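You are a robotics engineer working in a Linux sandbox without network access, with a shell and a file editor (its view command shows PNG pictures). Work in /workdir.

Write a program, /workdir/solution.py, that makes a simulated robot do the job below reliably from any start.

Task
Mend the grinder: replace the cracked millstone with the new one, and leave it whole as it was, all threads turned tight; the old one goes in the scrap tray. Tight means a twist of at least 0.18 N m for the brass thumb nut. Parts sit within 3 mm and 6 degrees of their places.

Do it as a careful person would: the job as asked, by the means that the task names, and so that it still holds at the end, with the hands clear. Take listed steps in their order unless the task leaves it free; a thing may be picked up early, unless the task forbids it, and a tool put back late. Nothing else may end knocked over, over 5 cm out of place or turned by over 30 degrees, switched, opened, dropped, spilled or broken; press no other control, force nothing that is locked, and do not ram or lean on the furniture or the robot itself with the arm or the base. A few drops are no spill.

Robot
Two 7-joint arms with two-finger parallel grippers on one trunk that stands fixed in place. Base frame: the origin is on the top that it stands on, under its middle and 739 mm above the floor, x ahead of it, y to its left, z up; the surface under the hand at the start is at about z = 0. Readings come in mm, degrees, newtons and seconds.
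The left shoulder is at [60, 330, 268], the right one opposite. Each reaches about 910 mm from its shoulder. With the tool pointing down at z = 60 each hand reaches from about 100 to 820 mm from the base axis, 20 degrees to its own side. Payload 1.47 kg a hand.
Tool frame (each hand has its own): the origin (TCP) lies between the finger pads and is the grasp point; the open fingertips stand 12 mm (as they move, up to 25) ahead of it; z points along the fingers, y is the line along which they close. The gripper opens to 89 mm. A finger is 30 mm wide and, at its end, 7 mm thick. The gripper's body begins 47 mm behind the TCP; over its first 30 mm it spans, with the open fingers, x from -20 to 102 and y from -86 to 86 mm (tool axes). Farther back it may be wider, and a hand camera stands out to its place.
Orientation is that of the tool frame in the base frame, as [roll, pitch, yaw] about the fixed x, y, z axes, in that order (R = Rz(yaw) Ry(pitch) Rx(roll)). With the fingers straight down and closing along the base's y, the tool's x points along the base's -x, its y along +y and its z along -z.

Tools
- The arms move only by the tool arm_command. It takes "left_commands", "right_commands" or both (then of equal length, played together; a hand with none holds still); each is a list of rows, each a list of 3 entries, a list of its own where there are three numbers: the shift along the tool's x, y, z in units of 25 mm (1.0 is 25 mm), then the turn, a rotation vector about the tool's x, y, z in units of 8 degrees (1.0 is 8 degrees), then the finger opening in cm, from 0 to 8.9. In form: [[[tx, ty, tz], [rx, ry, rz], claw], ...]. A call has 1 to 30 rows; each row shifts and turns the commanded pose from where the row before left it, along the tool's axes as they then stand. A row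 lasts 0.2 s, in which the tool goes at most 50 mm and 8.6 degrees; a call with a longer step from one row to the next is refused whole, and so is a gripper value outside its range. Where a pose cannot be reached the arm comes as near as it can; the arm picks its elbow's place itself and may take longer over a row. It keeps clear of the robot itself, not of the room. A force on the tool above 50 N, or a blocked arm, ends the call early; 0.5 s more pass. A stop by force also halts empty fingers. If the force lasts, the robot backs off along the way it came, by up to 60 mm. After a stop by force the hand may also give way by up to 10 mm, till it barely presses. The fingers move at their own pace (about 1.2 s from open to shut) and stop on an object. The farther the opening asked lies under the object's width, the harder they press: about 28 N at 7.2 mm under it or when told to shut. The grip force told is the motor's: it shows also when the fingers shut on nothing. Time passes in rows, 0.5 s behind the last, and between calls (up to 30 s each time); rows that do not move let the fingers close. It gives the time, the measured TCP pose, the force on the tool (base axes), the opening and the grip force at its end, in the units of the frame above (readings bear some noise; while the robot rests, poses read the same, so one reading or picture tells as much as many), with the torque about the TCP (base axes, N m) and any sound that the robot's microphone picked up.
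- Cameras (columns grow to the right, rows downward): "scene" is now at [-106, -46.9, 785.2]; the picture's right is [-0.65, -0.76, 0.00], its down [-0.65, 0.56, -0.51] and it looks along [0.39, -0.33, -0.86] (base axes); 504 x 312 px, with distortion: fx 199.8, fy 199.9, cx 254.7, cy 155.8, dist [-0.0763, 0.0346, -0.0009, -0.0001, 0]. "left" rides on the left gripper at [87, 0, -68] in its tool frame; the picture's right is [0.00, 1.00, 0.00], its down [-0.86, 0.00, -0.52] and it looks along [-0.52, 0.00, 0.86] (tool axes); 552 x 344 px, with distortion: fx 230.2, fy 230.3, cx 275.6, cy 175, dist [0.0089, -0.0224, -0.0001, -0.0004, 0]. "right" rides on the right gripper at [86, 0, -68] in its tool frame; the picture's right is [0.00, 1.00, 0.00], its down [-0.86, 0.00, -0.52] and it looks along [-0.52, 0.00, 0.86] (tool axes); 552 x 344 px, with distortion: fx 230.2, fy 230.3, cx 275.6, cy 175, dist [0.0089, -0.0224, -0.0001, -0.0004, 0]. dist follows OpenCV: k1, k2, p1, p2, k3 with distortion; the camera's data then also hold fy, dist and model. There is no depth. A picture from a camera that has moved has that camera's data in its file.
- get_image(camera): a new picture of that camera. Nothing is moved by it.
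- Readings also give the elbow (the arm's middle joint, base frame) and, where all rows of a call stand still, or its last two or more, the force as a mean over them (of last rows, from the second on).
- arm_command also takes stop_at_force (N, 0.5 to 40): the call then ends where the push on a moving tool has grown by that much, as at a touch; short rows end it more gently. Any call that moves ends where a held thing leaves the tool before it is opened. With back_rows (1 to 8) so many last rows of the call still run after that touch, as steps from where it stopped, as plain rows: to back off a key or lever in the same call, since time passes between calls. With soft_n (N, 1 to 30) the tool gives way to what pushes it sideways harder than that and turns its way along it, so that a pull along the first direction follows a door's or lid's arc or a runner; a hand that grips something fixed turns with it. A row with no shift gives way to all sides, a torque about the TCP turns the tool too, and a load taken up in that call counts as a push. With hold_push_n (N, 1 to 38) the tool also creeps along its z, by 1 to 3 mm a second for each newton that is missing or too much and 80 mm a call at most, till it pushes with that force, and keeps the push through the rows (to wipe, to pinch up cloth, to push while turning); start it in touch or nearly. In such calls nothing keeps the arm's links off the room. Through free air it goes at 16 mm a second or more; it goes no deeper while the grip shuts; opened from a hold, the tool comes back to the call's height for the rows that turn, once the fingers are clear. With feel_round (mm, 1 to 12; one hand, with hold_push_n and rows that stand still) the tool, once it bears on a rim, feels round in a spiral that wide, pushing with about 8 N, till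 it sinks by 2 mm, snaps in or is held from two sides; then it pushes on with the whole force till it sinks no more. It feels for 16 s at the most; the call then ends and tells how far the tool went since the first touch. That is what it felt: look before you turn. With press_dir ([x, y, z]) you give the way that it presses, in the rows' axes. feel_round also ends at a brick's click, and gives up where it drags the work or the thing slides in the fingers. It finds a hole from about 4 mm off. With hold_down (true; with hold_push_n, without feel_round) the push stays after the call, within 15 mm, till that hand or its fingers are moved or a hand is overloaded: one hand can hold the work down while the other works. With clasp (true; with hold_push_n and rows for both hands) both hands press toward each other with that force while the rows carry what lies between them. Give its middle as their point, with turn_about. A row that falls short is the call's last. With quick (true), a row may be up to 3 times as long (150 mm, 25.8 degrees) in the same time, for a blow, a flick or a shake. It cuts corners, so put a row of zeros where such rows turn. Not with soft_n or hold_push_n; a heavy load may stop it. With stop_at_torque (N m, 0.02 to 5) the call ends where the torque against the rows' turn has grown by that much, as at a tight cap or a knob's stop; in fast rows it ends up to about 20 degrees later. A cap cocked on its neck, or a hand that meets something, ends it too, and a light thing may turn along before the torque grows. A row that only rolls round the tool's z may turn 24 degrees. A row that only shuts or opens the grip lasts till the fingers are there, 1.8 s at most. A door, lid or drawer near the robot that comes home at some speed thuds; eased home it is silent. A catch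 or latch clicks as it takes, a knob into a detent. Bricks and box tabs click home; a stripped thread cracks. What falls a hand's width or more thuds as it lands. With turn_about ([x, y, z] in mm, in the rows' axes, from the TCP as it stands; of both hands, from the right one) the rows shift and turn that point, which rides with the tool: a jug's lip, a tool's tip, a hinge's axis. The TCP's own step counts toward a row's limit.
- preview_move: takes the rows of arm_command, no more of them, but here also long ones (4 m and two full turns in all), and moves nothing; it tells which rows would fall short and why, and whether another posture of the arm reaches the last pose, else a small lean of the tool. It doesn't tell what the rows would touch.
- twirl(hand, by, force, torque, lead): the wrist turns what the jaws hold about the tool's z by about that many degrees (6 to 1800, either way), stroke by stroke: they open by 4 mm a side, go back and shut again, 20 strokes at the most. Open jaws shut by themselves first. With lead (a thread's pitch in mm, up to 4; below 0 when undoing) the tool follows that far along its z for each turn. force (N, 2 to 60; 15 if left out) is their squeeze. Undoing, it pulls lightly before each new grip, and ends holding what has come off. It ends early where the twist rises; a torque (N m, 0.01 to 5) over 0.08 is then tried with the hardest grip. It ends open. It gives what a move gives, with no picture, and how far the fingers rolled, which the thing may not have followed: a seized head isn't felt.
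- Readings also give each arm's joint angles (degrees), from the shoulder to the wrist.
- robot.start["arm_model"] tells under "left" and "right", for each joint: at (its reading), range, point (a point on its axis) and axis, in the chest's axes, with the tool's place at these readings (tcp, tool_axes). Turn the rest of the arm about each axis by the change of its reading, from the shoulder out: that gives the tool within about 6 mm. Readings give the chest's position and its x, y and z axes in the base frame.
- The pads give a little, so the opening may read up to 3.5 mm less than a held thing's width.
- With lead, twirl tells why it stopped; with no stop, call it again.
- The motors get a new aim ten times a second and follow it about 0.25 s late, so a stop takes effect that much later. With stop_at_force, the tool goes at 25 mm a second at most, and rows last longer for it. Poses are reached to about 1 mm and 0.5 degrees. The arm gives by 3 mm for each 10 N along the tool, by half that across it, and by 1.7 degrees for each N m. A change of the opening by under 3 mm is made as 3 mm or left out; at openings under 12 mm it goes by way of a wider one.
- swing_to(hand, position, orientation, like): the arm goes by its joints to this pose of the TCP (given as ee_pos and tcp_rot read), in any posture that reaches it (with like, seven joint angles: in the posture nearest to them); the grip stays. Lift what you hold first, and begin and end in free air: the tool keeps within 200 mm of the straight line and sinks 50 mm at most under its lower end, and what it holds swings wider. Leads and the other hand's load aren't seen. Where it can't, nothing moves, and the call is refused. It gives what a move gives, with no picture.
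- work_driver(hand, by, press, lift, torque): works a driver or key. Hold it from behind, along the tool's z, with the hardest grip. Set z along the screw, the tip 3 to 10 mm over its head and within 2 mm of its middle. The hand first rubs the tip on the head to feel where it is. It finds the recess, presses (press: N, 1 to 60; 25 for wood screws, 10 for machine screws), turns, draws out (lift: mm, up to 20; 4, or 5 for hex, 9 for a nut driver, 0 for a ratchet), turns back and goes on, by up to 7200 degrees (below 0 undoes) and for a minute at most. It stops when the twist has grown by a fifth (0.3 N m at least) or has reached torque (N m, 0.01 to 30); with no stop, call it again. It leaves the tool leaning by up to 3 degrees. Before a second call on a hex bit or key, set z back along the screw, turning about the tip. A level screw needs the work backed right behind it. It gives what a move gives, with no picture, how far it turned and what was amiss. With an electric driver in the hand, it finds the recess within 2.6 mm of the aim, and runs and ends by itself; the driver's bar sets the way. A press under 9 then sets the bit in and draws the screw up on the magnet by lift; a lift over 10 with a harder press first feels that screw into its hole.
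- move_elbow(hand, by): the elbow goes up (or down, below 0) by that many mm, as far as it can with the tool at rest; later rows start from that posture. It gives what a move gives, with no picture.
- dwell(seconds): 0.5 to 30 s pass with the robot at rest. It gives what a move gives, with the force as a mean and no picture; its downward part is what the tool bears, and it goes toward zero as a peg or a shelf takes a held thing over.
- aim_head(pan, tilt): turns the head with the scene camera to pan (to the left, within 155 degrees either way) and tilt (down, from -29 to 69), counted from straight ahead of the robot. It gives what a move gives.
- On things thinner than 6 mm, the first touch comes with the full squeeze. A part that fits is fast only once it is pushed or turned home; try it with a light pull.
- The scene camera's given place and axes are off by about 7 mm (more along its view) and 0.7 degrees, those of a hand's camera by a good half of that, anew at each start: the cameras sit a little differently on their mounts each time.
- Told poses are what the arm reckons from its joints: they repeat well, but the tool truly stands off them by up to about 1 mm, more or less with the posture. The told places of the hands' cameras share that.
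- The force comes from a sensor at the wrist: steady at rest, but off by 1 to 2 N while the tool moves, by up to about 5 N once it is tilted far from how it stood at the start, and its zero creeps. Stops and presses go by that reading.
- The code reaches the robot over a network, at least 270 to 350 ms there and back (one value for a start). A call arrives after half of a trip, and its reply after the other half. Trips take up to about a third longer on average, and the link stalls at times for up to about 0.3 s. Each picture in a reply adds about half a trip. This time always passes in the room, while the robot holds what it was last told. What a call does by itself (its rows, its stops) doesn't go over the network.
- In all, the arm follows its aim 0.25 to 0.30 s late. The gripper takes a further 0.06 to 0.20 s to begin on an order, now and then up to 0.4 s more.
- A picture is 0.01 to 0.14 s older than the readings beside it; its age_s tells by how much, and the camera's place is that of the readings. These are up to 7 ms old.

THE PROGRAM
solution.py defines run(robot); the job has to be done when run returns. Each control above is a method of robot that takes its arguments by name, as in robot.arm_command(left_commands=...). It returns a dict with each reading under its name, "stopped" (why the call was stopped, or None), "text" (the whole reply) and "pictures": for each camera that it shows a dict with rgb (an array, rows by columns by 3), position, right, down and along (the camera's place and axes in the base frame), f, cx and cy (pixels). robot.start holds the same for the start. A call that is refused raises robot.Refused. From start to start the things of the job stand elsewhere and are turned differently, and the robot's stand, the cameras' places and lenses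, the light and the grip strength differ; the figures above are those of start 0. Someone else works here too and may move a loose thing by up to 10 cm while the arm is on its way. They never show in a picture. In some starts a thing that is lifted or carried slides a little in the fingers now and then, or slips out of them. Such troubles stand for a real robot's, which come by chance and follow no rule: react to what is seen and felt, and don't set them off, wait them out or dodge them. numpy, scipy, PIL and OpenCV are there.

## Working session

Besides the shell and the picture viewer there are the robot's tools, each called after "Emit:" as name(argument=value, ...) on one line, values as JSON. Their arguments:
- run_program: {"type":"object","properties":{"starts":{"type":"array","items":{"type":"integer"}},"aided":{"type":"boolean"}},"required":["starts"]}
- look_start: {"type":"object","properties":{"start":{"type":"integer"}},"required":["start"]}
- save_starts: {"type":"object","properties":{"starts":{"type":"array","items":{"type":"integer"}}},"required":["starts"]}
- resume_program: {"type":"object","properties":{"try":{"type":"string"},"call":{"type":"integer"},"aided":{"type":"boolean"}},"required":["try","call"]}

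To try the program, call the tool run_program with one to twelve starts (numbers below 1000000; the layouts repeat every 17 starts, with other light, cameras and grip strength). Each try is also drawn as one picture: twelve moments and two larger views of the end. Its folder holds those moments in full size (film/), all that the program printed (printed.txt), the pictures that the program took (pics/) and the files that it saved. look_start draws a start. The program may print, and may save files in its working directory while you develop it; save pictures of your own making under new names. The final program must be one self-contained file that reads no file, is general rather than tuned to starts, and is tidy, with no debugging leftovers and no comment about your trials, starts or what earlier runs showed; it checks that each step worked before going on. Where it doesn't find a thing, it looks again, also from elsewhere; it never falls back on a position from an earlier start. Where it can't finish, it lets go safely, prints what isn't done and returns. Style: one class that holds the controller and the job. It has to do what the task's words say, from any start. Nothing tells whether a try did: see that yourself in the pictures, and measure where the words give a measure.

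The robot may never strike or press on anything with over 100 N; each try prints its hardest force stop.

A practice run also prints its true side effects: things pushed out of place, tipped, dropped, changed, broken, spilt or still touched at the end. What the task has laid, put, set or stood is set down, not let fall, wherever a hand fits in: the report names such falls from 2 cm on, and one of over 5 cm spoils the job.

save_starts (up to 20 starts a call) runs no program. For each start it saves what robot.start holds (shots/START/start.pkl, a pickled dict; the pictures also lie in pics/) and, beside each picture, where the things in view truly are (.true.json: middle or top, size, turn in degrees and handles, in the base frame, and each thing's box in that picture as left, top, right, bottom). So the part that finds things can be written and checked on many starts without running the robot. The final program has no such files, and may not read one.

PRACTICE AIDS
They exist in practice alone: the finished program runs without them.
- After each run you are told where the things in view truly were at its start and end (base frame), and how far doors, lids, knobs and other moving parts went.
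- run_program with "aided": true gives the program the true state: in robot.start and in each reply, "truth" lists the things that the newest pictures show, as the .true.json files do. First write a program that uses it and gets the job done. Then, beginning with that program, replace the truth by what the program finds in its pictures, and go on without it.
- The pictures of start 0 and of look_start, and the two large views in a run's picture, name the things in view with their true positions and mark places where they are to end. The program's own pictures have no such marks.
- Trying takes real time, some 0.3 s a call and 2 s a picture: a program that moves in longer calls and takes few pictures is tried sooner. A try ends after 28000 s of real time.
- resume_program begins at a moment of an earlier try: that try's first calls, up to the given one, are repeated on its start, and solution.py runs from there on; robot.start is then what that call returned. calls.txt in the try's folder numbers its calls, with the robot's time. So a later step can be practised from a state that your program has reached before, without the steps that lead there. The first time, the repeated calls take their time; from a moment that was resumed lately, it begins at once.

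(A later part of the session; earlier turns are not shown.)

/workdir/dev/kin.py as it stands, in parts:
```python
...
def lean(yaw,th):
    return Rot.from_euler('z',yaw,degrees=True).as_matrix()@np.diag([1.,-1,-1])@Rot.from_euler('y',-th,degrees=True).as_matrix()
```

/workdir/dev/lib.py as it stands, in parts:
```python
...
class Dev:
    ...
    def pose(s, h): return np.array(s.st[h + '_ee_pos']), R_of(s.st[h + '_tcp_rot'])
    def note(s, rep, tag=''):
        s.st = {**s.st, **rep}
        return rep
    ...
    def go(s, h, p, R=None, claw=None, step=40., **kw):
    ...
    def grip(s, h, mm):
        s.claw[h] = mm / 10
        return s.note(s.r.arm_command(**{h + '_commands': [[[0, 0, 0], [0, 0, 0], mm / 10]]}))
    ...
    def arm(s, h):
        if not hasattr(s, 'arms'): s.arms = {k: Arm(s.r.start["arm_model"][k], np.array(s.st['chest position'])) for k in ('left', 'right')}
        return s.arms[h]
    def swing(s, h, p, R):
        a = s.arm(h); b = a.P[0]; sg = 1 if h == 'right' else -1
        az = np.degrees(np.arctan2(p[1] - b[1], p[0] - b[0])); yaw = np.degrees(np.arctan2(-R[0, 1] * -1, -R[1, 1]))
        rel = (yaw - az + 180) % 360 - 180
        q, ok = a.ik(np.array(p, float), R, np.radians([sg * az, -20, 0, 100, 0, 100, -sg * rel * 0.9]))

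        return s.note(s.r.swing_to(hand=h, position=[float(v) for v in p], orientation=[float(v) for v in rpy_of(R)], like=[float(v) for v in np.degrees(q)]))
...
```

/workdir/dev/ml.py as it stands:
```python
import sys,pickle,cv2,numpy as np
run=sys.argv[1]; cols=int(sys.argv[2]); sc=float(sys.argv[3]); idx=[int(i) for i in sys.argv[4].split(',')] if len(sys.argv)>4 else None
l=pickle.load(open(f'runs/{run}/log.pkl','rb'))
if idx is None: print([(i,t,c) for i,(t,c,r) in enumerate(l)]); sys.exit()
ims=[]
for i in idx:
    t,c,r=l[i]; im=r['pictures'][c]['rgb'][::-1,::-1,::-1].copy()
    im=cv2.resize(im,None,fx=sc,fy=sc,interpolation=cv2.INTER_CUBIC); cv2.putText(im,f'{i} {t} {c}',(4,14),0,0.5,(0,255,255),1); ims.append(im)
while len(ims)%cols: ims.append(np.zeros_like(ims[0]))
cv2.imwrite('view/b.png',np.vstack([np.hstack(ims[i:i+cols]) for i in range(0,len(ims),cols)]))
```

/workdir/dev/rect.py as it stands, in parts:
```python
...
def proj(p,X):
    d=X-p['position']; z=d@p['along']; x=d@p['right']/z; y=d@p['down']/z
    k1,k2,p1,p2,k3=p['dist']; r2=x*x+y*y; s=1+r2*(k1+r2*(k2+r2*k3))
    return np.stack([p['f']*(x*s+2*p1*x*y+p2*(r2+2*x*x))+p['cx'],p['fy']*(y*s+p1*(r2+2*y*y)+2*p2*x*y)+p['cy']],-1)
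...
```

Emit:
run_program(starts=[9,10,11,12,13,14,15,16], aided=true)

```text
start 9: the program ran to its end; ended at 33 s after 19 calls; force stops 0; side effects: none; picture: runs/014_start9/film.png
truly, at the start (base frame, mm): new millstone middle [300.0, -195.0, 9.0], turned 137.0 degrees; grey runner stone middle [201.0, -124.0, 112.0], turned -45.0 degrees; stone cover middle [201.0, -124.0, 116.0], turned -45.0 degrees; grinder hopper middle [201.0, -124.0, 163.0], turned -45.0 degrees; grinder crank middle [228.0, -150.0, 219.0], turned -45.0 degrees; brass thumb nut middle [201.0, -124.0, 219.0], turned -45.0 degrees; scrap top [363.0, -355.0, 4.0], turned -147.0 degrees; grinder base middle [201.0, -124.0, 109.0], turned -45.0 degrees; grinder leaflet middle [576.0, -202.0, 133.0], turned -32.0 degrees
truly, at the end (base frame, mm): new millstone middle [300.0, -195.0, 9.0], turned 137.0 degrees; grey runner stone middle [201.0, -124.0, 112.0], turned -45.0 degrees; stone cover middle [201.0, -124.0, 116.0], turned -45.0 degrees; grinder hopper middle [201.0, -124.0, 163.0], turned -45.0 degrees; grinder crank middle [228.0, -150.0, 219.0], turned -45.0 degrees; brass thumb nut middle [201.0, -124.0, 219.0], turned -45.0 degrees; scrap top [363.0, -355.0, 4.0], turned -147.0 degrees; grinder base middle [201.0, -124.0, 109.0], turned -45.0 degrees; scrap tray middle [363.0, -355.0, 11.0], turned -147.0 degrees; grinder leaflet middle [576.0, -202.0, 133.0], turned -32.0 degrees

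start 10: the program ran to its end; ended at 32 s after 19 calls; force stops 0; side effects: none; picture: runs/014_start10/film.png
truly, at the start (base frame, mm): new millstone middle [247.0, -355.0, 9.0], turned -19.0 degrees; grey runner stone middle [237.0, -159.0, 112.0], turned -45.0 degrees; stone cover middle [237.0, -159.0, 116.0], turned -45.0 degrees; grinder hopper middle [237.0, -159.0, 163.0], turned -45.0 degrees; grinder crank middle [263.0, -186.0, 219.0], turned -45.0 degrees; brass thumb nut middle [237.0, -159.0, 219.0], turned -45.0 degrees; scrap top [535.0, -384.0, 4.0], turned -43.0 degrees
truly, at the end (base frame, mm): new millstone middle [247.0, -355.0, 9.0], turned -19.0 degrees; stone cover middle [237.0, -159.0, 116.0], turned -45.0 degrees; grinder hopper middle [237.0, -159.0, 163.0], turned -45.0 degrees; grinder crank middle [263.0, -186.0, 219.0], turned -45.0 degrees; brass thumb nut middle [237.0, -159.0, 219.0], turned -45.0 degrees; scrap top [535.0, -384.0, 4.0], turned -43.0 degrees; grinder base middle [237.0, -159.0, 109.0], turned -45.0 degrees; scrap tray middle [535.0, -384.0, 11.0], turned -43.0 degrees

start 11: the program ran to its end; ended at 32 s after 19 calls; force stops 0; side effects: none; picture: runs/014_start11/film.png
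truly, at the start (base frame, mm): new millstone middle [161.0, -21.0, 9.0], turned -91.0 degrees; grey runner stone middle [205.0, 120.0, 112.0], turned -90.0 degrees; stone cover middle [205.0, 120.0, 116.0], turned -90.0 degrees; grinder hopper middle [205.0, 120.0, 163.0], turned -90.0 degrees; grinder crank middle [205.0, 82.0, 219.0], turned -90.0 degrees; brass thumb nut middle [205.0, 120.0, 219.0], turned -90.0 degrees; scrap top [281.0, -206.0, 4.0], turned -94.0 degrees; grinder leaflet middle [537.0, -118.0, 133.0], turned -99.0 degrees; scrap tray middle [281.0, -206.0, 11.0], turned -94.0 degrees
truly, at the end (base frame, mm): new millstone middle [161.0, -21.0, 9.0], turned -91.0 degrees; stone cover middle [205.0, 120.0, 116.0], turned -90.0 degrees; grinder hopper middle [205.0, 120.0, 163.0], turned -90.0 degrees; grinder crank middle [205.0, 82.0, 219.0], turned -90.0 degrees; brass thumb nut middle [205.0, 120.0, 219.0], turned -90.0 degrees; scrap top [281.0, -206.0, 4.0], turned -94.0 degrees; grinder base middle [205.0, 120.0, 109.0], turned -90.0 degrees; scrap tray middle [281.0, -206.0, 11.0], turned -94.0 degrees

start 12: the program ran to its end; ended at 33 s after 19 calls; force stops 0; side effects: none; picture: runs/014_start12/film.png
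truly, at the start (base frame, mm): new millstone middle [147.0, 29.0, 9.0], turned 1.0 degrees; stone cover middle [155.0, 170.0, 116.0], turned -90.0 degrees; grinder hopper middle [155.0, 170.0, 163.0], turned -90.0 degrees; grinder crank middle [155.0, 132.0, 219.0], turned -90.0 degrees; brass thumb nut middle [155.0, 170.0, 219.0], turned -90.0 degrees; scrap top [8.0, -147.0, 4.0], turned -108.0 degrees; grinder leaflet middle [515.0, -77.0, 133.0], turned -91.0 degrees; grinder base middle [155.0, 170.0, 109.0], turned -90.0 degrees
truly, at the end (base frame, mm): new millstone middle [147.0, 29.0, 9.0], turned 1.0 degrees; stone cover middle [155.0, 170.0, 116.0], turned -90.0 degrees; grinder hopper middle [155.0, 170.0, 163.0], turned -90.0 degrees; grinder crank middle [155.0, 132.0, 219.0], turned -90.0 degrees; brass thumb nut middle [155.0, 170.0, 219.0], turned -90.0 degrees; scrap top [8.0, -147.0, 4.0], turned -108.0 degrees; grinder base middle [155.0, 170.0, 109.0], turned -90.0 degrees; scrap tray middle [8.0, -147.0, 11.0], turned -108.0 degrees

start 13: the program ran to its end; ended at 33 s after 19 calls; force stops 0; side effects: none; picture: runs/014_start13/film.png
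truly, at the start (base frame, mm): new millstone middle [267.0, -45.0, 9.0], turned -120.0 degrees; grey runner stone middle [205.0, 120.0, 112.0], turned -90.0 degrees; stone cover middle [205.0, 120.0, 116.0], turned -90.0 degrees; grinder hopper middle [205.0, 120.0, 163.0], turned -90.0 degrees; grinder crank middle [205.0, 82.0, 219.0], turned -90.0 degrees; brass thumb nut middle [205.0, 120.0, 219.0], turned -90.0 degrees; scrap top [167.0, -194.0, 4.0], turned -70.0 degrees; grinder leaflet middle [535.0, -81.0, 133.0], turned -92.0 degrees
truly, at the end (base frame, mm): new millstone middle [267.0, -45.0, 9.0], turned -120.0 degrees; stone cover middle [205.0, 120.0, 116.0], turned -90.0 degrees; grinder hopper middle [205.0, 120.0, 163.0], turned -90.0 degrees; grinder crank middle [205.0, 82.0, 219.0], turned -90.0 degrees; brass thumb nut middle [205.0, 120.0, 219.0], turned -90.0 degrees; scrap top [167.0, -194.0, 4.0], turned -70.0 degrees; grinder base middle [205.0, 120.0, 109.0], turned -90.0 degrees; scrap tray middle [167.0, -194.0, 11.0], turned -70.0 degrees; grinder leaflet middle [535.0, -81.0, 133.0], turned -92.0 degrees

start 14: the program ran to its end; ended at 33 s after 19 calls; force stops 0; side effects: none; picture: runs/014_start14/film.png
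truly, at the start (base frame, mm): new millstone middle [343.0, -182.0, 9.0], turned 113.0 degrees; grey runner stone middle [201.0, -124.0, 112.0], turned -45.0 degrees; stone cover middle [201.0, -124.0, 116.0], turned -45.0 degrees; grinder hopper middle [201.0, -124.0, 163.0], turned -45.0 degrees; grinder crank middle [228.0, -150.0, 219.0], turned -45.0 degrees; brass thumb nut middle [201.0, -124.0, 219.0], turned -45.0 degrees; scrap top [422.0, -416.0, 4.0], turned -21.0 degrees
truly, at the end (base frame, mm): new millstone middle [343.0, -182.0, 9.0], turned 113.0 degrees; stone cover middle [201.0, -124.0, 116.0], turned -45.0 degrees; grinder hopper middle [201.0, -124.0, 163.0], turned -45.0 degrees; grinder crank middle [228.0, -150.0, 219.0], turned -45.0 degrees; brass thumb nut middle [201.0, -124.0, 219.0], turned -45.0 degrees; scrap top [422.0, -416.0, 4.0], turned -21.0 degrees; grinder base middle [201.0, -124.0, 109.0], turned -45.0 degrees; grinder leaflet middle [551.0, -96.0, 133.0], turned -57.0 degrees; scrap tray middle [422.0, -416.0, 11.0], turned -21.0 degrees

start 15: the program ran to its end; ended at 33 s after 19 calls; force stops 0; side effects: none; picture: runs/014_start15/film.png
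truly, at the start (base frame, mm): new millstone middle [214.0, -239.0, 9.0], turned 153.0 degrees; grey runner stone middle [166.0, -88.0, 112.0], turned -45.0 degrees; stone cover middle [166.0, -88.0, 116.0], turned -45.0 degrees; grinder hopper middle [166.0, -88.0, 163.0], turned -45.0 degrees; grinder crank middle [193.0, -115.0, 219.0], turned -45.0 degrees; brass thumb nut middle [166.0, -88.0, 219.0], turned -45.0 degrees; scrap top [392.0, -384.0, 4.0], turned -27.0 degrees; grinder base middle [166.0, -88.0, 109.0], turned -45.0 degrees
truly, at the end (base frame, mm): new millstone middle [214.0, -239.0, 9.0], turned 153.0 degrees; stone cover middle [166.0, -88.0, 116.0], turned -45.0 degrees; grinder hopper middle [166.0, -88.0, 163.0], turned -45.0 degrees; grinder crank middle [193.0, -115.0, 219.0], turned -45.0 degrees; brass thumb nut middle [166.0, -88.0, 219.0], turned -45.0 degrees; scrap top [392.0, -384.0, 4.0], turned -27.0 degrees; grinder base middle [166.0, -88.0, 109.0], turned -45.0 degrees; scrap tray middle [392.0, -384.0, 11.0], turned -27.0 degrees; grinder leaflet middle [592.0, -247.0, 133.0], turned -42.0 degrees

start 16: the program ran to its end; ended at 34 s after 19 calls; force stops 0; side effects: none; picture: runs/014_start16/film.png
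truly, at the start (base frame, mm): new millstone middle [202.0, 16.0, 9.0], turned -159.0 degrees; stone cover middle [155.0, 170.0, 116.0], turned -90.0 degrees; grinder hopper middle [155.0, 170.0, 163.0], turned -90.0 degrees; grinder crank middle [155.0, 132.0, 219.0], turned -90.0 degrees; brass thumb nut middle [155.0, 170.0, 219.0], turned -90.0 degrees; scrap top [80.0, -170.0, 4.0], turned -85.0 degrees; grinder leaflet middle [500.0, -70.0, 133.0], turned -98.0 degrees
truly, at the end (base frame, mm): new millstone middle [202.0, 16.0, 9.0], turned -159.0 degrees; stone cover middle [155.0, 170.0, 116.0], turned -90.0 degrees; grinder hopper middle [155.0, 170.0, 163.0], turned -90.0 degrees; grinder crank middle [155.0, 132.0, 219.0], turned -90.0 degrees; brass thumb nut middle [155.0, 170.0, 219.0], turned -90.0 degrees; scrap top [80.0, -170.0, 4.0], turned -85.0 degrees; grinder base middle [155.0, 170.0, 109.0], turned -90.0 degrees; scrap tray middle [80.0, -170.0, 11.0], turned -85.0 degrees; grinder leaflet middle [500.0, -70.0, 133.0], turned -98.0 degrees
```

```bash
cd /workdir; cat > dev/e9.py <<'E'
def run(robot):
    d = Dev(robot); h = 'left'
    R = lean(-55, 38); d.go(h, [205, 120, 420]); d.swing(h, [205, 120, 330], R)
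    def test(tag, vs, n=1, still=0, **kw):
        E = []; S = 0; t0 = d.st['time_s']
        for v in vs:
            p0, R0 = d.pose(h)
            rows = [[list(R0.T @ np.array(v, float) / n / 25), [0, 0, 0], 8.9]] * n + [[[0, 0, 0], [0, 0, 0], 8.9]] * still
            rep = d.note(robot.arm_command(left_commands=rows, **kw))
            p1, R1 = d.pose(h)
            if rep['stopped']: S += 1
            else: E.append(np.r_[p1 - p0 - v, Rot.from_matrix(R1 @ R0.T).as_rotvec(degrees=True)])
        E = np.array(E).reshape(-1, 6)
        print(tag, 'stops', S, 'dt', round((d.st['time_s'] - t0) / len(vs), 1), 'rms', np.sqrt((E ** 2).mean(0)).round(2), 'first', E[:4, :3].round(1).tolist())
    X = np.array([1., 0, 0]); Z = np.array([0, 0, 1.])
    test('zero', [0 * X] * 6)
    test('0.3', [0.3 * X * s for s in (1, 1, -1, -1, 1, -1, 1, -1)])
    test('1', [X * s for s in (1, 1, -1, -1, 1, -1, 1, -1)])
    test('1 still', [X * s for s in (1, 1, -1, -1, 1, -1, 1, -1)], still=3)
    test('3', [3 * Z * s for s in (1, 1, -1, -1, 1, -1, 1, -1)])
    test('10', [10 * Z * s for s in (1, -1) * 4], 1)
    test('10/10', [10 * Z * s for s in (1, -1) * 4], 10)
    test('10/10 f2', [10 * Z * s for s in (1, -1) * 4], 10, stop_at_force=2)
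    test('6/12 f1', [6 * Z * s for s in (1, -1) * 4], 12, stop_at_force=1)
    test('6/12 f.5', [6 * Z * s for s in (1, -1) * 4], 12, stop_at_force=0.5)
    test('40/8 f2', [40 * Z * s for s in (1, -1) * 4], 8, stop_at_force=2)
    test('40/2', [40 * Z * s for s in (1, -1) * 4], 2)
    test('10/10 soft', [10 * Z * s for s in (1, -1) * 4], 10, soft_n=2)
    a = d.pose(h)[0]; d.note(robot.dwell(seconds=3)); print('dwell', d.pose(h)[0] - a)
    a = d.pose(h)[0]; d.grip(h, 50); print('grip', d.pose(h)[0] - a); d.grip(h, 80); print('grip', d.pose(h)[0] - a)
E
cat dev/kin.py dev/lib.py dev/e9.py > solution.py
```

```text
(no output)
```

Emit:
run_program(starts=[1,18])

```text
start 1: the program ran to its end; ended at 219 s after 107 calls; force stops 0; side effects: none; picture: runs/015_start1/film.png
truly, at the start (base frame, mm): new millstone middle [279.0, -9.0, 9.0], turned -13.0 degrees; grey runner stone middle [205.0, 120.0, 112.0], turned -90.0 degrees; stone cover middle [205.0, 120.0, 116.0], turned -90.0 degrees; grinder hopper middle [205.0, 120.0, 163.0], turned -90.0 degrees; grinder crank middle [205.0, 82.0, 219.0], turned -90.0 degrees; brass thumb nut middle [205.0, 120.0, 219.0], turned -90.0 degrees; scrap top [186.0, -175.0, 4.0], turned -106.0 degrees; grinder leaflet middle [545.0, -140.0, 133.0], turned -102.0 degrees; grinder base middle [205.0, 120.0, 109.0], turned -90.0 degrees; scrap tray middle [186.0, -175.0, 11.0], turned -106.0 degrees
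truly, at the end (base frame, mm): new millstone middle [279.0, -9.0, 9.0], turned -13.0 degrees; grey runner stone middle [205.0, 120.0, 112.0], turned -90.0 degrees; stone cover middle [205.0, 120.0, 116.0], turned -90.0 degrees; grinder hopper middle [205.0, 120.0, 163.0], turned -90.0 degrees; grinder crank middle [205.0, 82.0, 219.0], turned -90.0 degrees; brass thumb nut middle [205.0, 120.0, 219.0], turned -90.0 degrees; scrap top [186.0, -175.0, 4.0], turned -106.0 degrees; grinder base middle [205.0, 120.0, 109.0], turned -90.0 degrees; grinder leaflet middle [545.0, -140.0, 133.0], turned -102.0 degrees; scrap tray middle [186.0, -175.0, 11.0], turned -106.0 degrees
zero stops 0 dt 1.1 rms [0.06 0.   0.09 0.03 0.02 0.04] first [[0.0, 0.0, 0.2], [0.0, 0.0, -0.1], [0.0, 0.0, 0.0], [0.1, 0.0, 0.0]]
0.3 stops 0 dt 1.1 rms [0.33 0.   0.   0.   0.   0.  ] first [[-0.3, 0.0, 0.0], [-0.3, 0.0, 0.0], [0.3, 0.0, 0.0], [0.4, 0.0, 0.0]]
1 stops 0 dt 1.1 rms [0.49 0.19 0.15 0.   0.   0.  ] first [[0.1, 0.1, 0.0], [0.2, -0.4, 0.1], [-0.1, 0.2, -0.1], [-0.2, 0.2, 0.2]]
1 still stops 0 dt 1.7 rms [0.49 0.34 0.29 0.   0.   0.  ] first [[-1.0, 0.0, 0.0], [0.9, -0.3, 0.6], [-0.2, 0.3, 0.0], [0.1, 0.1, -0.1]]
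3 stops 0 dt 1.1 rms [0.19 0.92 0.84 0.1  0.07 0.  ] first [[-0.2, -1.1, 0.6], [0.0, 0.3, -1.3], [-0.2, -0.1, 1.1], [-0.1, 0.1, -0.4]]
10 stops 0 dt 1.1 rms [0.16 0.31 0.57 0.07 0.05 0.  ] first [[-0.2, -0.2, 0.6], [0.1, -0.2, 0.1], [-0.3, -0.6, -0.3], [0.0, 0.0, -0.2]]
10/10 stops 0 dt 2.9 rms [0.26 0.3  0.28 0.06 0.05 0.05] first [[0.2, 0.4, 0.1], [0.2, -0.6, -0.2], [0.1, 0.3, 0.2], [0.0, -0.1, 0.0]]
10/10 f2 stops 0 dt 2.9 rms [0.36 0.25 0.41 0.06 0.05 0.  ] first [[-0.3, 0.2, -0.7], [0.2, 0.2, 0.5], [-0.1, -0.2, 0.0], [-0.7, 0.5, 0.0]]
6/12 f1 stops 0 dt 3.3 rms [0.18 0.23 0.49 0.03 0.02 0.  ] first [[0.0, -0.3, -0.3], [-0.2, 0.4, 0.7], [0.3, 0.0, -0.6], [-0.2, -0.1, 0.3]]
6/12 f.5 stops 5 dt 2.9 rms [0.13 0.13 0.71 0.   0.   0.  ] first [[-0.1, 0.0, 0.7], [0.0, 0.2, -1.0], [0.2, -0.1, 0.2]]
40/8 f2 stops 0 dt 2.5 rms [0.12 0.2  0.49 0.08 0.05 0.  ] first [[-0.1, 0.3, -0.7], [-0.1, -0.3, 0.2], [0.2, 0.2, 0.5], [-0.1, -0.3, -0.5]]
40/2 stops 0 dt 1.3 rms [0.57 0.32 0.67 0.21 0.14 0.05] first [[-0.1, 0.1, -0.7], [-0.7, 0.3, 0.8], [0.9, -0.4, -0.3], [-0.9, -0.1, -0.8]]
10/10 soft stops 0 dt 2.9 rms [0.24 0.36 0.25 0.07 0.05 0.  ] first [[0.4, 0.3, -0.3], [0.1, -0.4, 0.1], [-0.1, 0.4, -0.4], [0.3, -0.2, 0.4]]
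dwell [ 0.  -0.1  0.1]
grip [ 0.   0.  -0.1]
grip [ 0.   0.1 -0.1]

start 18: the program ran to its end; ended at 207 s after 107 calls; force stops 0; side effects: none; picture: runs/015_start18/film.png
truly, at the start (base frame, mm): new millstone middle [279.0, -9.0, 9.0], turned -13.0 degrees; grey runner stone middle [205.0, 120.0, 112.0], turned -90.0 degrees; stone cover middle [205.0, 120.0, 116.0], turned -90.0 degrees; grinder hopper middle [205.0, 120.0, 163.0], turned -90.0 degrees; grinder crank middle [205.0, 82.0, 219.0], turned -90.0 degrees; brass thumb nut middle [205.0, 120.0, 219.0], turned -90.0 degrees; scrap top [186.0, -175.0, 4.0], turned -106.0 degrees; grinder leaflet middle [545.0, -140.0, 133.0], turned -102.0 degrees; grinder base middle [205.0, 120.0, 109.0], turned -90.0 degrees
truly, at the end (base frame, mm): new millstone middle [279.0, -9.0, 9.0], turned -13.0 degrees; grey runner stone middle [205.0, 120.0, 112.0], turned -90.0 degrees; stone cover middle [205.0, 120.0, 116.0], turned -90.0 degrees; grinder hopper middle [205.0, 120.0, 163.0], turned -90.0 degrees; grinder crank middle [205.0, 82.0, 219.0], turned -90.0 degrees; brass thumb nut middle [205.0, 120.0, 219.0], turned -90.0 degrees; scrap top [186.0, -175.0, 4.0], turned -106.0 degrees; grinder base middle [205.0, 120.0, 109.0], turned -90.0 degrees; grinder leaflet middle [545.0, -140.0, 133.0], turned -102.0 degrees; scrap tray middle [186.0, -175.0, 11.0], turned -106.0 degrees
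zero stops 0 dt 1.1 rms [0.08 0.04 0.04 0.02 0.03 0.02] first [[-0.2, 0.1, 0.0], [0.0, 0.0, -0.1], [0.0, 0.0, 0.0], [0.0, 0.0, 0.0]]
0.3 stops 0 dt 1.1 rms [0.3  0.   0.04 0.   0.   0.  ] first [[-0.3, 0.0, 0.0], [-0.3, 0.0, 0.0], [0.3, 0.0, 0.0], [0.3, 0.0, 0.0]]
1 stops 0 dt 1.0 rms [0.1  0.32 0.17 0.   0.   0.  ] first [[-0.1, 0.2, -0.1], [0.0, 0.1, 0.2], [0.0, 0.1, -0.3], [-0.1, -0.6, 0.2]]
1 still stops 0 dt 1.7 rms [0.48 0.07 0.2  0.   0.   0.  ] first [[-0.9, 0.0, 0.1], [1.0, 0.1, -0.2], [-0.2, -0.1, -0.2], [0.0, 0.1, 0.3]]
3 stops 0 dt 1.0 rms [0.19 0.18 0.33 0.13 0.09 0.  ] first [[0.0, 0.0, 0.4], [0.0, 0.0, 0.0], [0.1, -0.2, 0.5], [0.0, 0.3, -0.3]]
10 stops 0 dt 1.0 rms [0.44 0.21 0.48 0.08 0.06 0.  ] first [[0.4, 0.3, -0.3], [-0.2, -0.2, 0.4], [-0.3, 0.2, -0.3], [-0.6, -0.3, -0.6]]
10/10 stops 0 dt 2.9 rms [0.41 0.23 0.4  0.03 0.02 0.  ] first [[0.1, -0.2, 0.0], [-0.7, -0.2, 0.1], [0.7, 0.2, -0.3], [0.2, -0.3, 0.6]]
10/10 f2 stops 0 dt 2.8 rms [0.36 0.3  0.38 0.04 0.03 0.  ] first [[-0.2, 0.5, -0.5], [0.3, -0.3, 0.2], [-0.8, 0.3, -0.5], [0.4, -0.2, 0.0]]
6/12 f1 stops 2 dt 3.1 rms [0.14 0.39 0.65 0.   0.   0.  ] first [[-0.1, -0.2, -0.7], [0.0, 0.2, 0.7], [-0.1, 0.3, 0.6], [-0.2, 0.3, 0.7]]
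6/12 f.5 stops 7 dt 2.4 rms [0.2 0.4 0.6 0.  0.  0. ] first [[-0.2, 0.4, 0.6]]
40/8 f2 stops 0 dt 2.4 rms [0.26 0.16 0.35 0.08 0.05 0.  ] first [[-0.2, -0.2, -0.4], [-0.1, 0.0, -0.5], [0.3, 0.2, 0.1], [-0.3, -0.2, 0.4]]
40/2 stops 0 dt 1.2 rms [0.15 0.17 0.33 0.16 0.12 0.  ] first [[0.0, 0.0, -0.1], [0.2, 0.1, 0.1], [-0.2, 0.1, -0.5], [-0.2, 0.1, 0.1]]
10/10 soft stops 0 dt 2.8 rms [0.54 0.35 0.41 0.03 0.02 0.  ] first [[-0.1, -0.6, -0.3], [-0.2, 0.3, 0.2], [1.1, 0.4, 0.4], [-0.9, -0.5, 0.3]]
dwell [0.  0.1 0.1]
grip [ 0.   0.  -0.1]
grip [ 0.   0.  -0.1]
```

```bash
cd /workdir
cat > dev/data.py <<'E'
import pickle,glob,numpy as np
def survey(s):
    l=pickle.load(open(f'/workdir/runs/{"013" if s<9 else "014"}_start{s}/log.pkl','rb'))
    T={}
    for t,c,r in l:
        for x in r.get('truth',[]): T[x['name']]=x
    T['tray']=dict(centre=T['scrap']['top'],yaw=T['scrap']['yaw'])
    return l,T
E
python - <<'E'
import sys; sys.path.insert(0,'dev')
from data import *; from rect import proj
import cv2
rows=[]
for s in range(17):
    l,T=survey(s)
    for t,c,r in l:
        if t=='cal0':
            im=r['pictures'][c]['rgb'][::-1,::-1,::-1]; rows.append(im[30:290,126:426])
rows.append(rows[0]*0)
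cv2.imwrite('view/b.png',np.vstack([np.hstack(rows[i:i+6]) for i in range(0,18,6)]))
E
```

```text
(no output)
```

View /workdir/view/b.png

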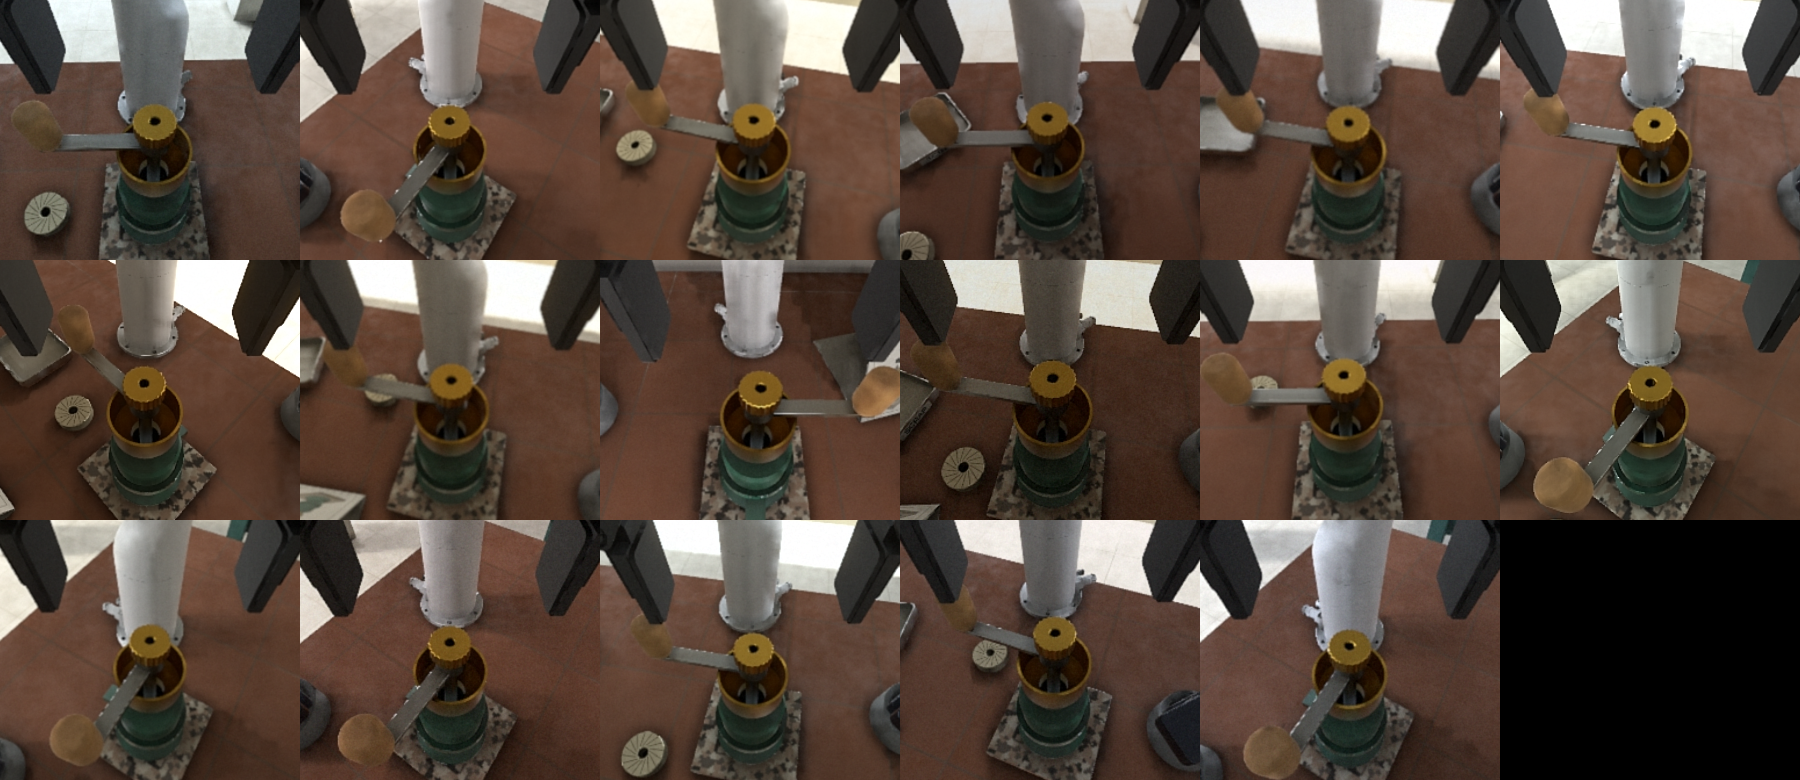

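```bash
cd /workdir; cat > dev/c1.py <<'E'
import sys; sys.path.insert(0,'dev')
from data import *; from rect import proj
import cv2
def chroma(rgb):
    f=np.log(cv2.GaussianBlur(rgb.astype(np.float32),(0,0),0.8)+6)
    return np.stack([f[...,0]-f[...,1],f[...,1]-f[...,2],f.mean(-1)],-1)
out={k:[] for k in ('table','nut','cover','stone','tray','knob','hopper')}
H=np.zeros((200,200))
for s in range(17):
    l,T=survey(s)
    g=np.array(T['brass thumb nut']['centre'][:2]); n=np.array(T['new millstone']['centre'][:2]); tr=np.array(T['tray']['centre'][:2]); y=np.radians(T['grinder crank']['yaw'])
    for t,c,r in l[1:]:
        p=r['pictures'][c]; C=chroma(p['rgb'])
        m=(C[...,0]>0.25)&(C[...,1]<0.45)&(C[...,1]>-0.1)
        tab=np.median(C[m],0); out['table'].append(tab)
        d=(C-tab)[...,:2].reshape(-1,2); H+=np.histogram2d(d[:,0],d[:,1],200,[[-1.3,0.7],[-0.7,1.3]])[0]
        if t!='top': continue
        def at(X):
            q=proj(p,np.array(X,float)); 
            if not(0<=q[0]<551 and 0<=q[1]<343): return np.full(3,np.nan)
            return C[int(q[1]+.5),int(q[0]+.5)]-tab
        u=p['position'][:2]-g; u/=np.linalg.norm(u)
        out['nut'].append(at(np.r_[g+9*u,227])); out['stone'].append(at(np.r_[n+[18,0],18])); out['tray'].append(at(np.r_[tr,4])); out['knob'].append(at(np.r_[g+72*np.array([np.cos(y),np.sin(y)]),239]))
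        out['cover'].append(at(np.r_[g+35*u,100]))
for k,v in out.items():
    if v: print(k,np.nanpercentile(v,[0,10,50,90,100],0).T.round(2).tolist())
im=cv2.applyColorMap((np.log1p(H)/np.log1p(H.max())*255).astype(np.uint8),cv2.COLORMAP_JET); im=cv2.resize(im,None,fx=3,fy=3,interpolation=0)
for v in np.arange(-1.2,1.3,0.2):
    cv2.putText(im,'%.1f'%v,(0,int((v+1.3)*300)),0,0.4,(255,255,255)); cv2.putText(im,'%.1f'%v,(int((v+.7)*300),590),0,0.4,(255,255,255))
cv2.imwrite('view/b.png',im)
E
python dev/c1.py
```

```text
table [[0.28, 0.33, 0.37, 0.41, 0.47], [0.15, 0.18, 0.24, 0.31, 0.36], [3.62, 3.95, 4.17, 4.35, 4.7]]
nut [[-0.14, -0.1, -0.08, -0.07, -0.06], [0.47, 0.62, 0.78, 0.88, 1.1], [-0.19, -0.12, -0.03, 0.05, 0.11]]
cover [[-0.7, -0.67, -0.49, 0.12, 0.17], [-0.08, -0.04, 0.01, 0.73, 1.2], [-1.55, -1.42, -0.79, -0.55, -0.42]]
stone [[-0.31, -0.3, -0.29, -0.09, -0.08], [-0.06, -0.05, -0.04, 0.14, 0.19], [0.24, 0.26, 0.52, 0.66, 0.67]]
tray [[-0.35, -0.34, -0.33, -0.31, -0.3], [-0.21, -0.19, -0.13, -0.1, -0.08], [-0.67, -0.55, 0.4, 0.54, 0.67]]
knob [[-0.13, -0.1, -0.08, -0.07, -0.06], [0.1, 0.14, 0.16, 0.19, 0.19], [0.12, 0.15, 0.19, 0.25, 0.3]]
```

View /workdir/view/b.png

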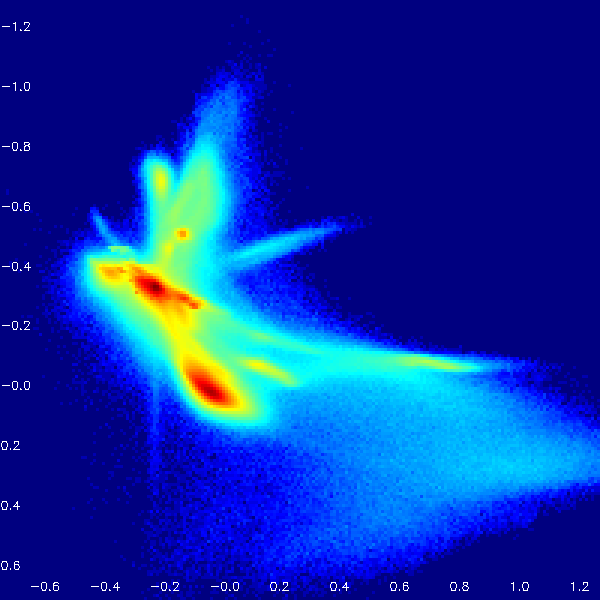

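```bash
cd /workdir; mkdir -p src; cat > src/a_head.py <<'E'
"""Mend the grinder: strip it, swap the cracked millstone for the new one, and build it up again.

Lengths are in mm, angles in degrees, places in the base frame, unless a name says otherwise.
"""
from types import SimpleNamespace

import cv2
import numpy as np
from scipy import ndimage
from scipy.spatial.transform import Rotation

HANDS = ("left", "right")
UP = np.array([0.0, 0.0, 1.0])

# Shapes stand on their origin. A turned piece is (x of its axis, rows of (z, inner radius, outer radius)),
# a block is (x from, x to, half its width, z from, z to).
STONE = dict(turned=[(0, [(0, 6.5, 29), (18, 6.5, 29)])], blocks=[])
SHAPES = {
    "base": dict(turned=[(0, [(70, 36.3, 43.5), (91, 36.3, 43.5)]), (0, [(85, 0, 5.5), (199, 0, 5.5)])],
                 blocks=[(-70, 70, 70, 0, 16)], filler=[(0, [(16, 0, 36), (85, 0, 36)])]),
    "cracked millstone": STONE,
    "new millstone": STONE,
    "runner stone": STONE,
    "cover": dict(turned=[(0, [(0, 32, 35.5), (41, 32, 35.5), (46, 16, 19.5), (62, 16, 19.5)])], blocks=[]),
    "hopper": dict(turned=[(0, [(0, 13, 15.2), (10, 13, 15.6), (30, 26.5, 29), (56, 26.5, 29)])], blocks=[]),
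    "crank": dict(turned=[(0, [(0, 0, 11), (12, 0, 11)]), (72, [(4, 0, 11), (40, 0, 11)])], blocks=[(9, 83, 6, 0, 4)]),
    "nut": dict(turned=[(0, [(0, 2.8, 13.8), (16, 2.8, 13.8)])], blocks=[]),
    "tray": dict(turned=[], blocks=[(-65, 65, 55, 0, 22)]),
}
SEATS = {"base": 0, "cracked millstone": 85, "new millstone": 85, "runner stone": 103, "cover": 85, "hopper": 135,
         "crank": 199, "nut": 211}


def turn(rotvec):
    return Rotation.from_rotvec(rotvec, degrees=True).as_matrix()


def wrap(angle):
    return (angle + 180) % 360 - 180


def heading(vector):
    return np.degrees(np.arctan2(vector[1], vector[0]))


def bearing(angle):
    return np.array([np.cos(np.radians(angle)), np.sin(np.radians(angle)), 0.0])


def attitude(yaw, lean):
    """The tool pointing down, its camera on the side of yaw, its body leaning over the camera by lean."""
    return turn(yaw * UP) @ np.diag([1.0, -1.0, -1.0]) @ turn([0, -lean, 0])


def stacked(names):
    """The shape of the named parts, each in its seat."""
    shape = dict(turned=[], blocks=[], filler=[])
    for name in names:
        rise = SEATS[name]
        for kind in ("turned", "filler"):
            shape[kind] += [(x, [(z + rise, a, b) for z, a, b in rows]) for x, rows in SHAPES[name].get(kind, [])]
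        shape["blocks"] += [(x0, x1, y, z0 + rise, z1 + rise) for x0, x1, y, z0, z1 in SHAPES[name]["blocks"]]
    return shape


def within(shape, points, skin=0.25):
    """Which points lie in the shape's material, by more than skin."""
    x, y, z = np.moveaxis(points, -1, 0)
    inside = np.zeros(x.shape, bool)
    for axis, rows in shape["turned"] + shape.get("filler", []):
        zs, inner, outer = np.transpose(rows)
        radius = np.hypot(x - axis, y)
        inside |= ((z > zs[0] + skin) & (z < zs[-1] - skin)
                   & (radius < np.interp(z, zs, outer) - skin) & (radius > np.interp(z, zs, inner) - 1e-6))
    for x0, x1, half, z0, z1 in shape["blocks"]:
        inside |= (x > x0 + skin) & (x < x1 - skin) & (np.abs(y) < half - skin) & (z > z0 + skin) & (z < z1 - skin)
    return inside


def outline(shape, eye, spacing):
    """Points and tangents along the shape's rims and limbs, as far as the shape leaves them in sight of the eye."""
    points, tangents = [], []

    def line(a, b):
        a, b = np.array(a, float), np.array(b, float)
        count = max(1, int(np.linalg.norm(b - a) / spacing))
        points.append(a + (b - a) * (np.arange(count)[:, None] + 0.5) / count)
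        tangents.append(np.tile((b - a) / np.linalg.norm(b - a), (count, 1)))

    for axis, rows in shape["turned"]:
        centre = np.array([axis, 0.0, 0.0])
        rims = [(z, outer) for z, _, outer in rows] + [rows[-1][:2]] * (rows[-1][1] > 0)
        for z, radius in rims:
            angles = np.linspace(0, 2 * np.pi, max(12, int(2 * np.pi * radius / spacing)), endpoint=False)
            spokes = np.c_[np.cos(angles), np.sin(angles), 0 * angles]
            points.append(centre + radius * spokes + z * UP)
            tangents.append(np.cross(UP, spokes))
        off = eye - centre
        for (z0, _, r0), (z1, _, r1) in zip(rows, rows[1:]):
            cosine = (r0 + (r1 - r0) * (eye[2] - z0) / (z1 - z0)) / max(np.hypot(*off[:2]), 1e-6)
            for side in (-1, 1) if abs(cosine) < 1 else ():
                spoke = bearing(heading(off) + side * np.degrees(np.arccos(cosine)))
                line(centre + r0 * spoke + z0 * UP, centre + r1 * spoke + z1 * UP)
    for x0, x1, half, z0, z1 in shape["blocks"]:
        corners = [(x0, -half), (x1, -half), (x1, half), (x0, half)]
        for a, b in zip(corners, corners[1:] + corners[:1]):
            line((*a, z1), (*b, z1))
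            line((*a, z0), (*b, z0))
    points, tangents = np.vstack(points), np.vstack(tangents)
    rays = eye - points
    rays /= np.linalg.norm(rays, axis=1, keepdims=True)
    reach = np.r_[np.arange(1.5, 60, 1.5), np.arange(60, 240, 3.0)]
    clear = ~within(shape, points[:, None] + reach[:, None] * rays[:, None]).any(1)
    return points[clear], tangents[clear]


def project(view, points, mount=None):
    """The pixels of base-frame points. mount is the camera's offset from its told place: a shift and a turn."""
    mount = view.mount if mount is None else mount
    local = ((points - view.position) @ view.axes.T - mount[:3]) @ turn(mount[3:])
    depth = np.maximum(local[..., 2], 1e-3)
    x, y = np.clip(local[..., 0] / depth, -2, 2), np.clip(local[..., 1] / depth, -2, 2)
    k1, k2, p1, p2, k3 = view.dist
    r2 = x * x + y * y
    radial = 1 + r2 * (k1 + r2 * (k2 + r2 * k3))
    return np.stack([view.f * (x * radial + 2 * p1 * x * y + p2 * (r2 + 2 * x * x)) + view.cx,
                     view.fy * (y * radial + p1 * (r2 + 2 * y * y) + 2 * p2 * x * y) + view.cy], -1)


def sample(image, pixels, outside=0.0):
    """The image's values at the pixels, between its grid points too."""
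    flat = pixels.reshape(-1, 2).astype(np.float32)
    count = len(flat)
    grid = np.resize(flat, (count // 1024 + 1, 1024, 2))
    values = cv2.remap(image, grid, None, cv2.INTER_LINEAR, borderValue=(outside,) * 4)
    return values.reshape(-1, *image.shape[2:])[:count].reshape(pixels.shape[:-1] + image.shape[2:])


def placement(pose):
    """The axes of a shape at pose = (x, y, z, tilt about x, tilt about y, yaw)."""
    return turn([pose[3], pose[4], 0]) @ turn(pose[5] * UP)
E
cat > dev/ov.py <<'E'
import sys; sys.path[:0]=['dev','src']
from a_head import *
import pickle
def mk(p,mount=None):
    return SimpleNamespace(rgb=p['rgb'],position=np.array(p['position'],float),axes=np.array([p['right'],p['down'],p['along']],float),f=p['f'],fy=p['fy'],cx=p['cx'],cy=p['cy'],dist=p['dist'],mount=np.zeros(6) if mount is None else mount)
def overlay(v,items,sc=4,size=(100,100),centre=None,gam=0.6,flip=True,sp=2.5,txt=''):
    allp=[]
    for shape,pose in items:
        A=placement(pose); P,_=outline(shape,(v.position+v.mount[:3]@v.axes-pose[:3])@A,sp); allp.append(project(v,P@A.T+pose[:3]))
    q=np.vstack(allp); c=(allp[0].min(0)+allp[0].max(0))/2 if centre is None else centre
    M=np.array([[sc,0,sc*(size[0]-c[0])],[0,sc,sc*(size[1]-c[1])]],float)
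    if flip: M=np.array([[-sc,0,sc*(size[0]+c[0])],[0,-sc,sc*(size[1]+c[1])]],float)
    im=cv2.warpAffine((255*(v.rgb[...,::-1]/255.)**gam).astype(np.uint8),M,(int(2*sc*size[0]),int(2*sc*size[1])),flags=cv2.INTER_CUBIC)
    for u in q@M[:,:2].T+M[:,2]: cv2.circle(im,(int(round(u[0])),int(round(u[1]))),1,(255,255,0),-1)
    cv2.putText(im,txt,(4,14),0,0.5,(0,255,255),1)
    return im
def save(ims,cols):
    while len(ims)%cols: ims.append(ims[0]*0)
    cv2.imwrite('/workdir/view/b.png',np.vstack([np.hstack(ims[i:i+cols]) for i in range(0,len(ims),cols)]))
E
python dev/ml.py 010_start1 1 1
python - <<'E'
import pickle
l=pickle.load(open('/workdir/runs/010_start1/log.pkl','rb'))
for i in (2,9,19,25,33,45,46): print(i,[(t['name'],t['centre'],t['tilt']) for t in l[i][2]['truth'] if 'centre' in t and 'leaf' not in t['name'] and 'tray' not in t['name']][:0], l[i][2]['pictures'][l[i][1]]['position'])
E
```

```text
[(0, 'crank down', 'left'), (1, 'crank released', 'left'), (2, 'crank on table', 'left'), (3, 'hopper high', 'left'), (4, 'hopper high', 'left'), (5, 'hopper above', 'left'), (6, 'hopper open', 'left'), (7, '', 'right'), (8, 'hopper grip', 'left'), (9, 'hopper lifted', 'left'), (10, '', 'right'), (11, 'hopper down', 'left'), (12, 'hopper released', 'left'), (13, 'hopper parked', 'left'), (14, 'cover high', 'left'), (15, 'cover above', 'left'), (16, 'cover open', 'left'), (17, '', 'right'), (18, 'cover grip', 'left'), (19, 'cover lifted', 'left'), (20, '', 'right'), (21, 'cover down', 'left'), (22, 'cover released', 'left'), (23, 'cover parked', 'left'), (24, 'runner high', 'left'), (25, 'runner above', 'left'), (26, 'runner open', 'left'), (27, '', 'right'), (28, 'runner grip', 'left'), (29, 'runner lifted', 'left'), (30, '', 'right'), (31, 'runner down', 'left'), (32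, 'runner released', 'left'), (33, 'runner parked', 'left'), (34, 'cracked high', 'left'), (35, 'cracked above', 'left'), (36, 'cracked open', 'left'), (37, '', 'right'), (38, 'cracked grip', 'left'), (39, 'cracked lifted', 'left'), (40, '', 'right'), (41, 'cracked down', 'left'), (42, 'cracked released', 'left'), (43, 'cracked parked', 'left'), (44, 'bare high', 'left'), (45, 'bare 215', 'left'), (46, 'bare 135', 'left'), (47, '', 'right')]
2 [] [502.2 443.  167.5]
9 [] [314.  120.6 289.5]
19 [] [314.3 121.3 280.6]
25 [] [314.2 121.  158.7]
33 [] [440.5 330.6 119.2]
45 [] [314.1 120.5 215.2]
46 [] [313.3 120.8 135.3]
```

```bash
cd /workdir; python - <<'E'
import sys; sys.path[:0]=['dev','src']
from ov import *
l=pickle.load(open('runs/010_start1/log.pkl','rb'))
V=lambda i:mk(l[i][2]['pictures'][l[i][1]])
g=np.array([205,120,0,0,0,-90.])
S=['base','cracked millstone','runner stone','cover','hopper']
ims=[overlay(V(i),[(stacked(S[:n]),g)],sc=2,size=(130,172),centre=np.array([276,172]),txt=str(i)) for i,n in ((5,5),(15,4),(25,3),(35,2),(45,1),(46,1))]
save(ims,3)
E
```

```text
(no output)
```

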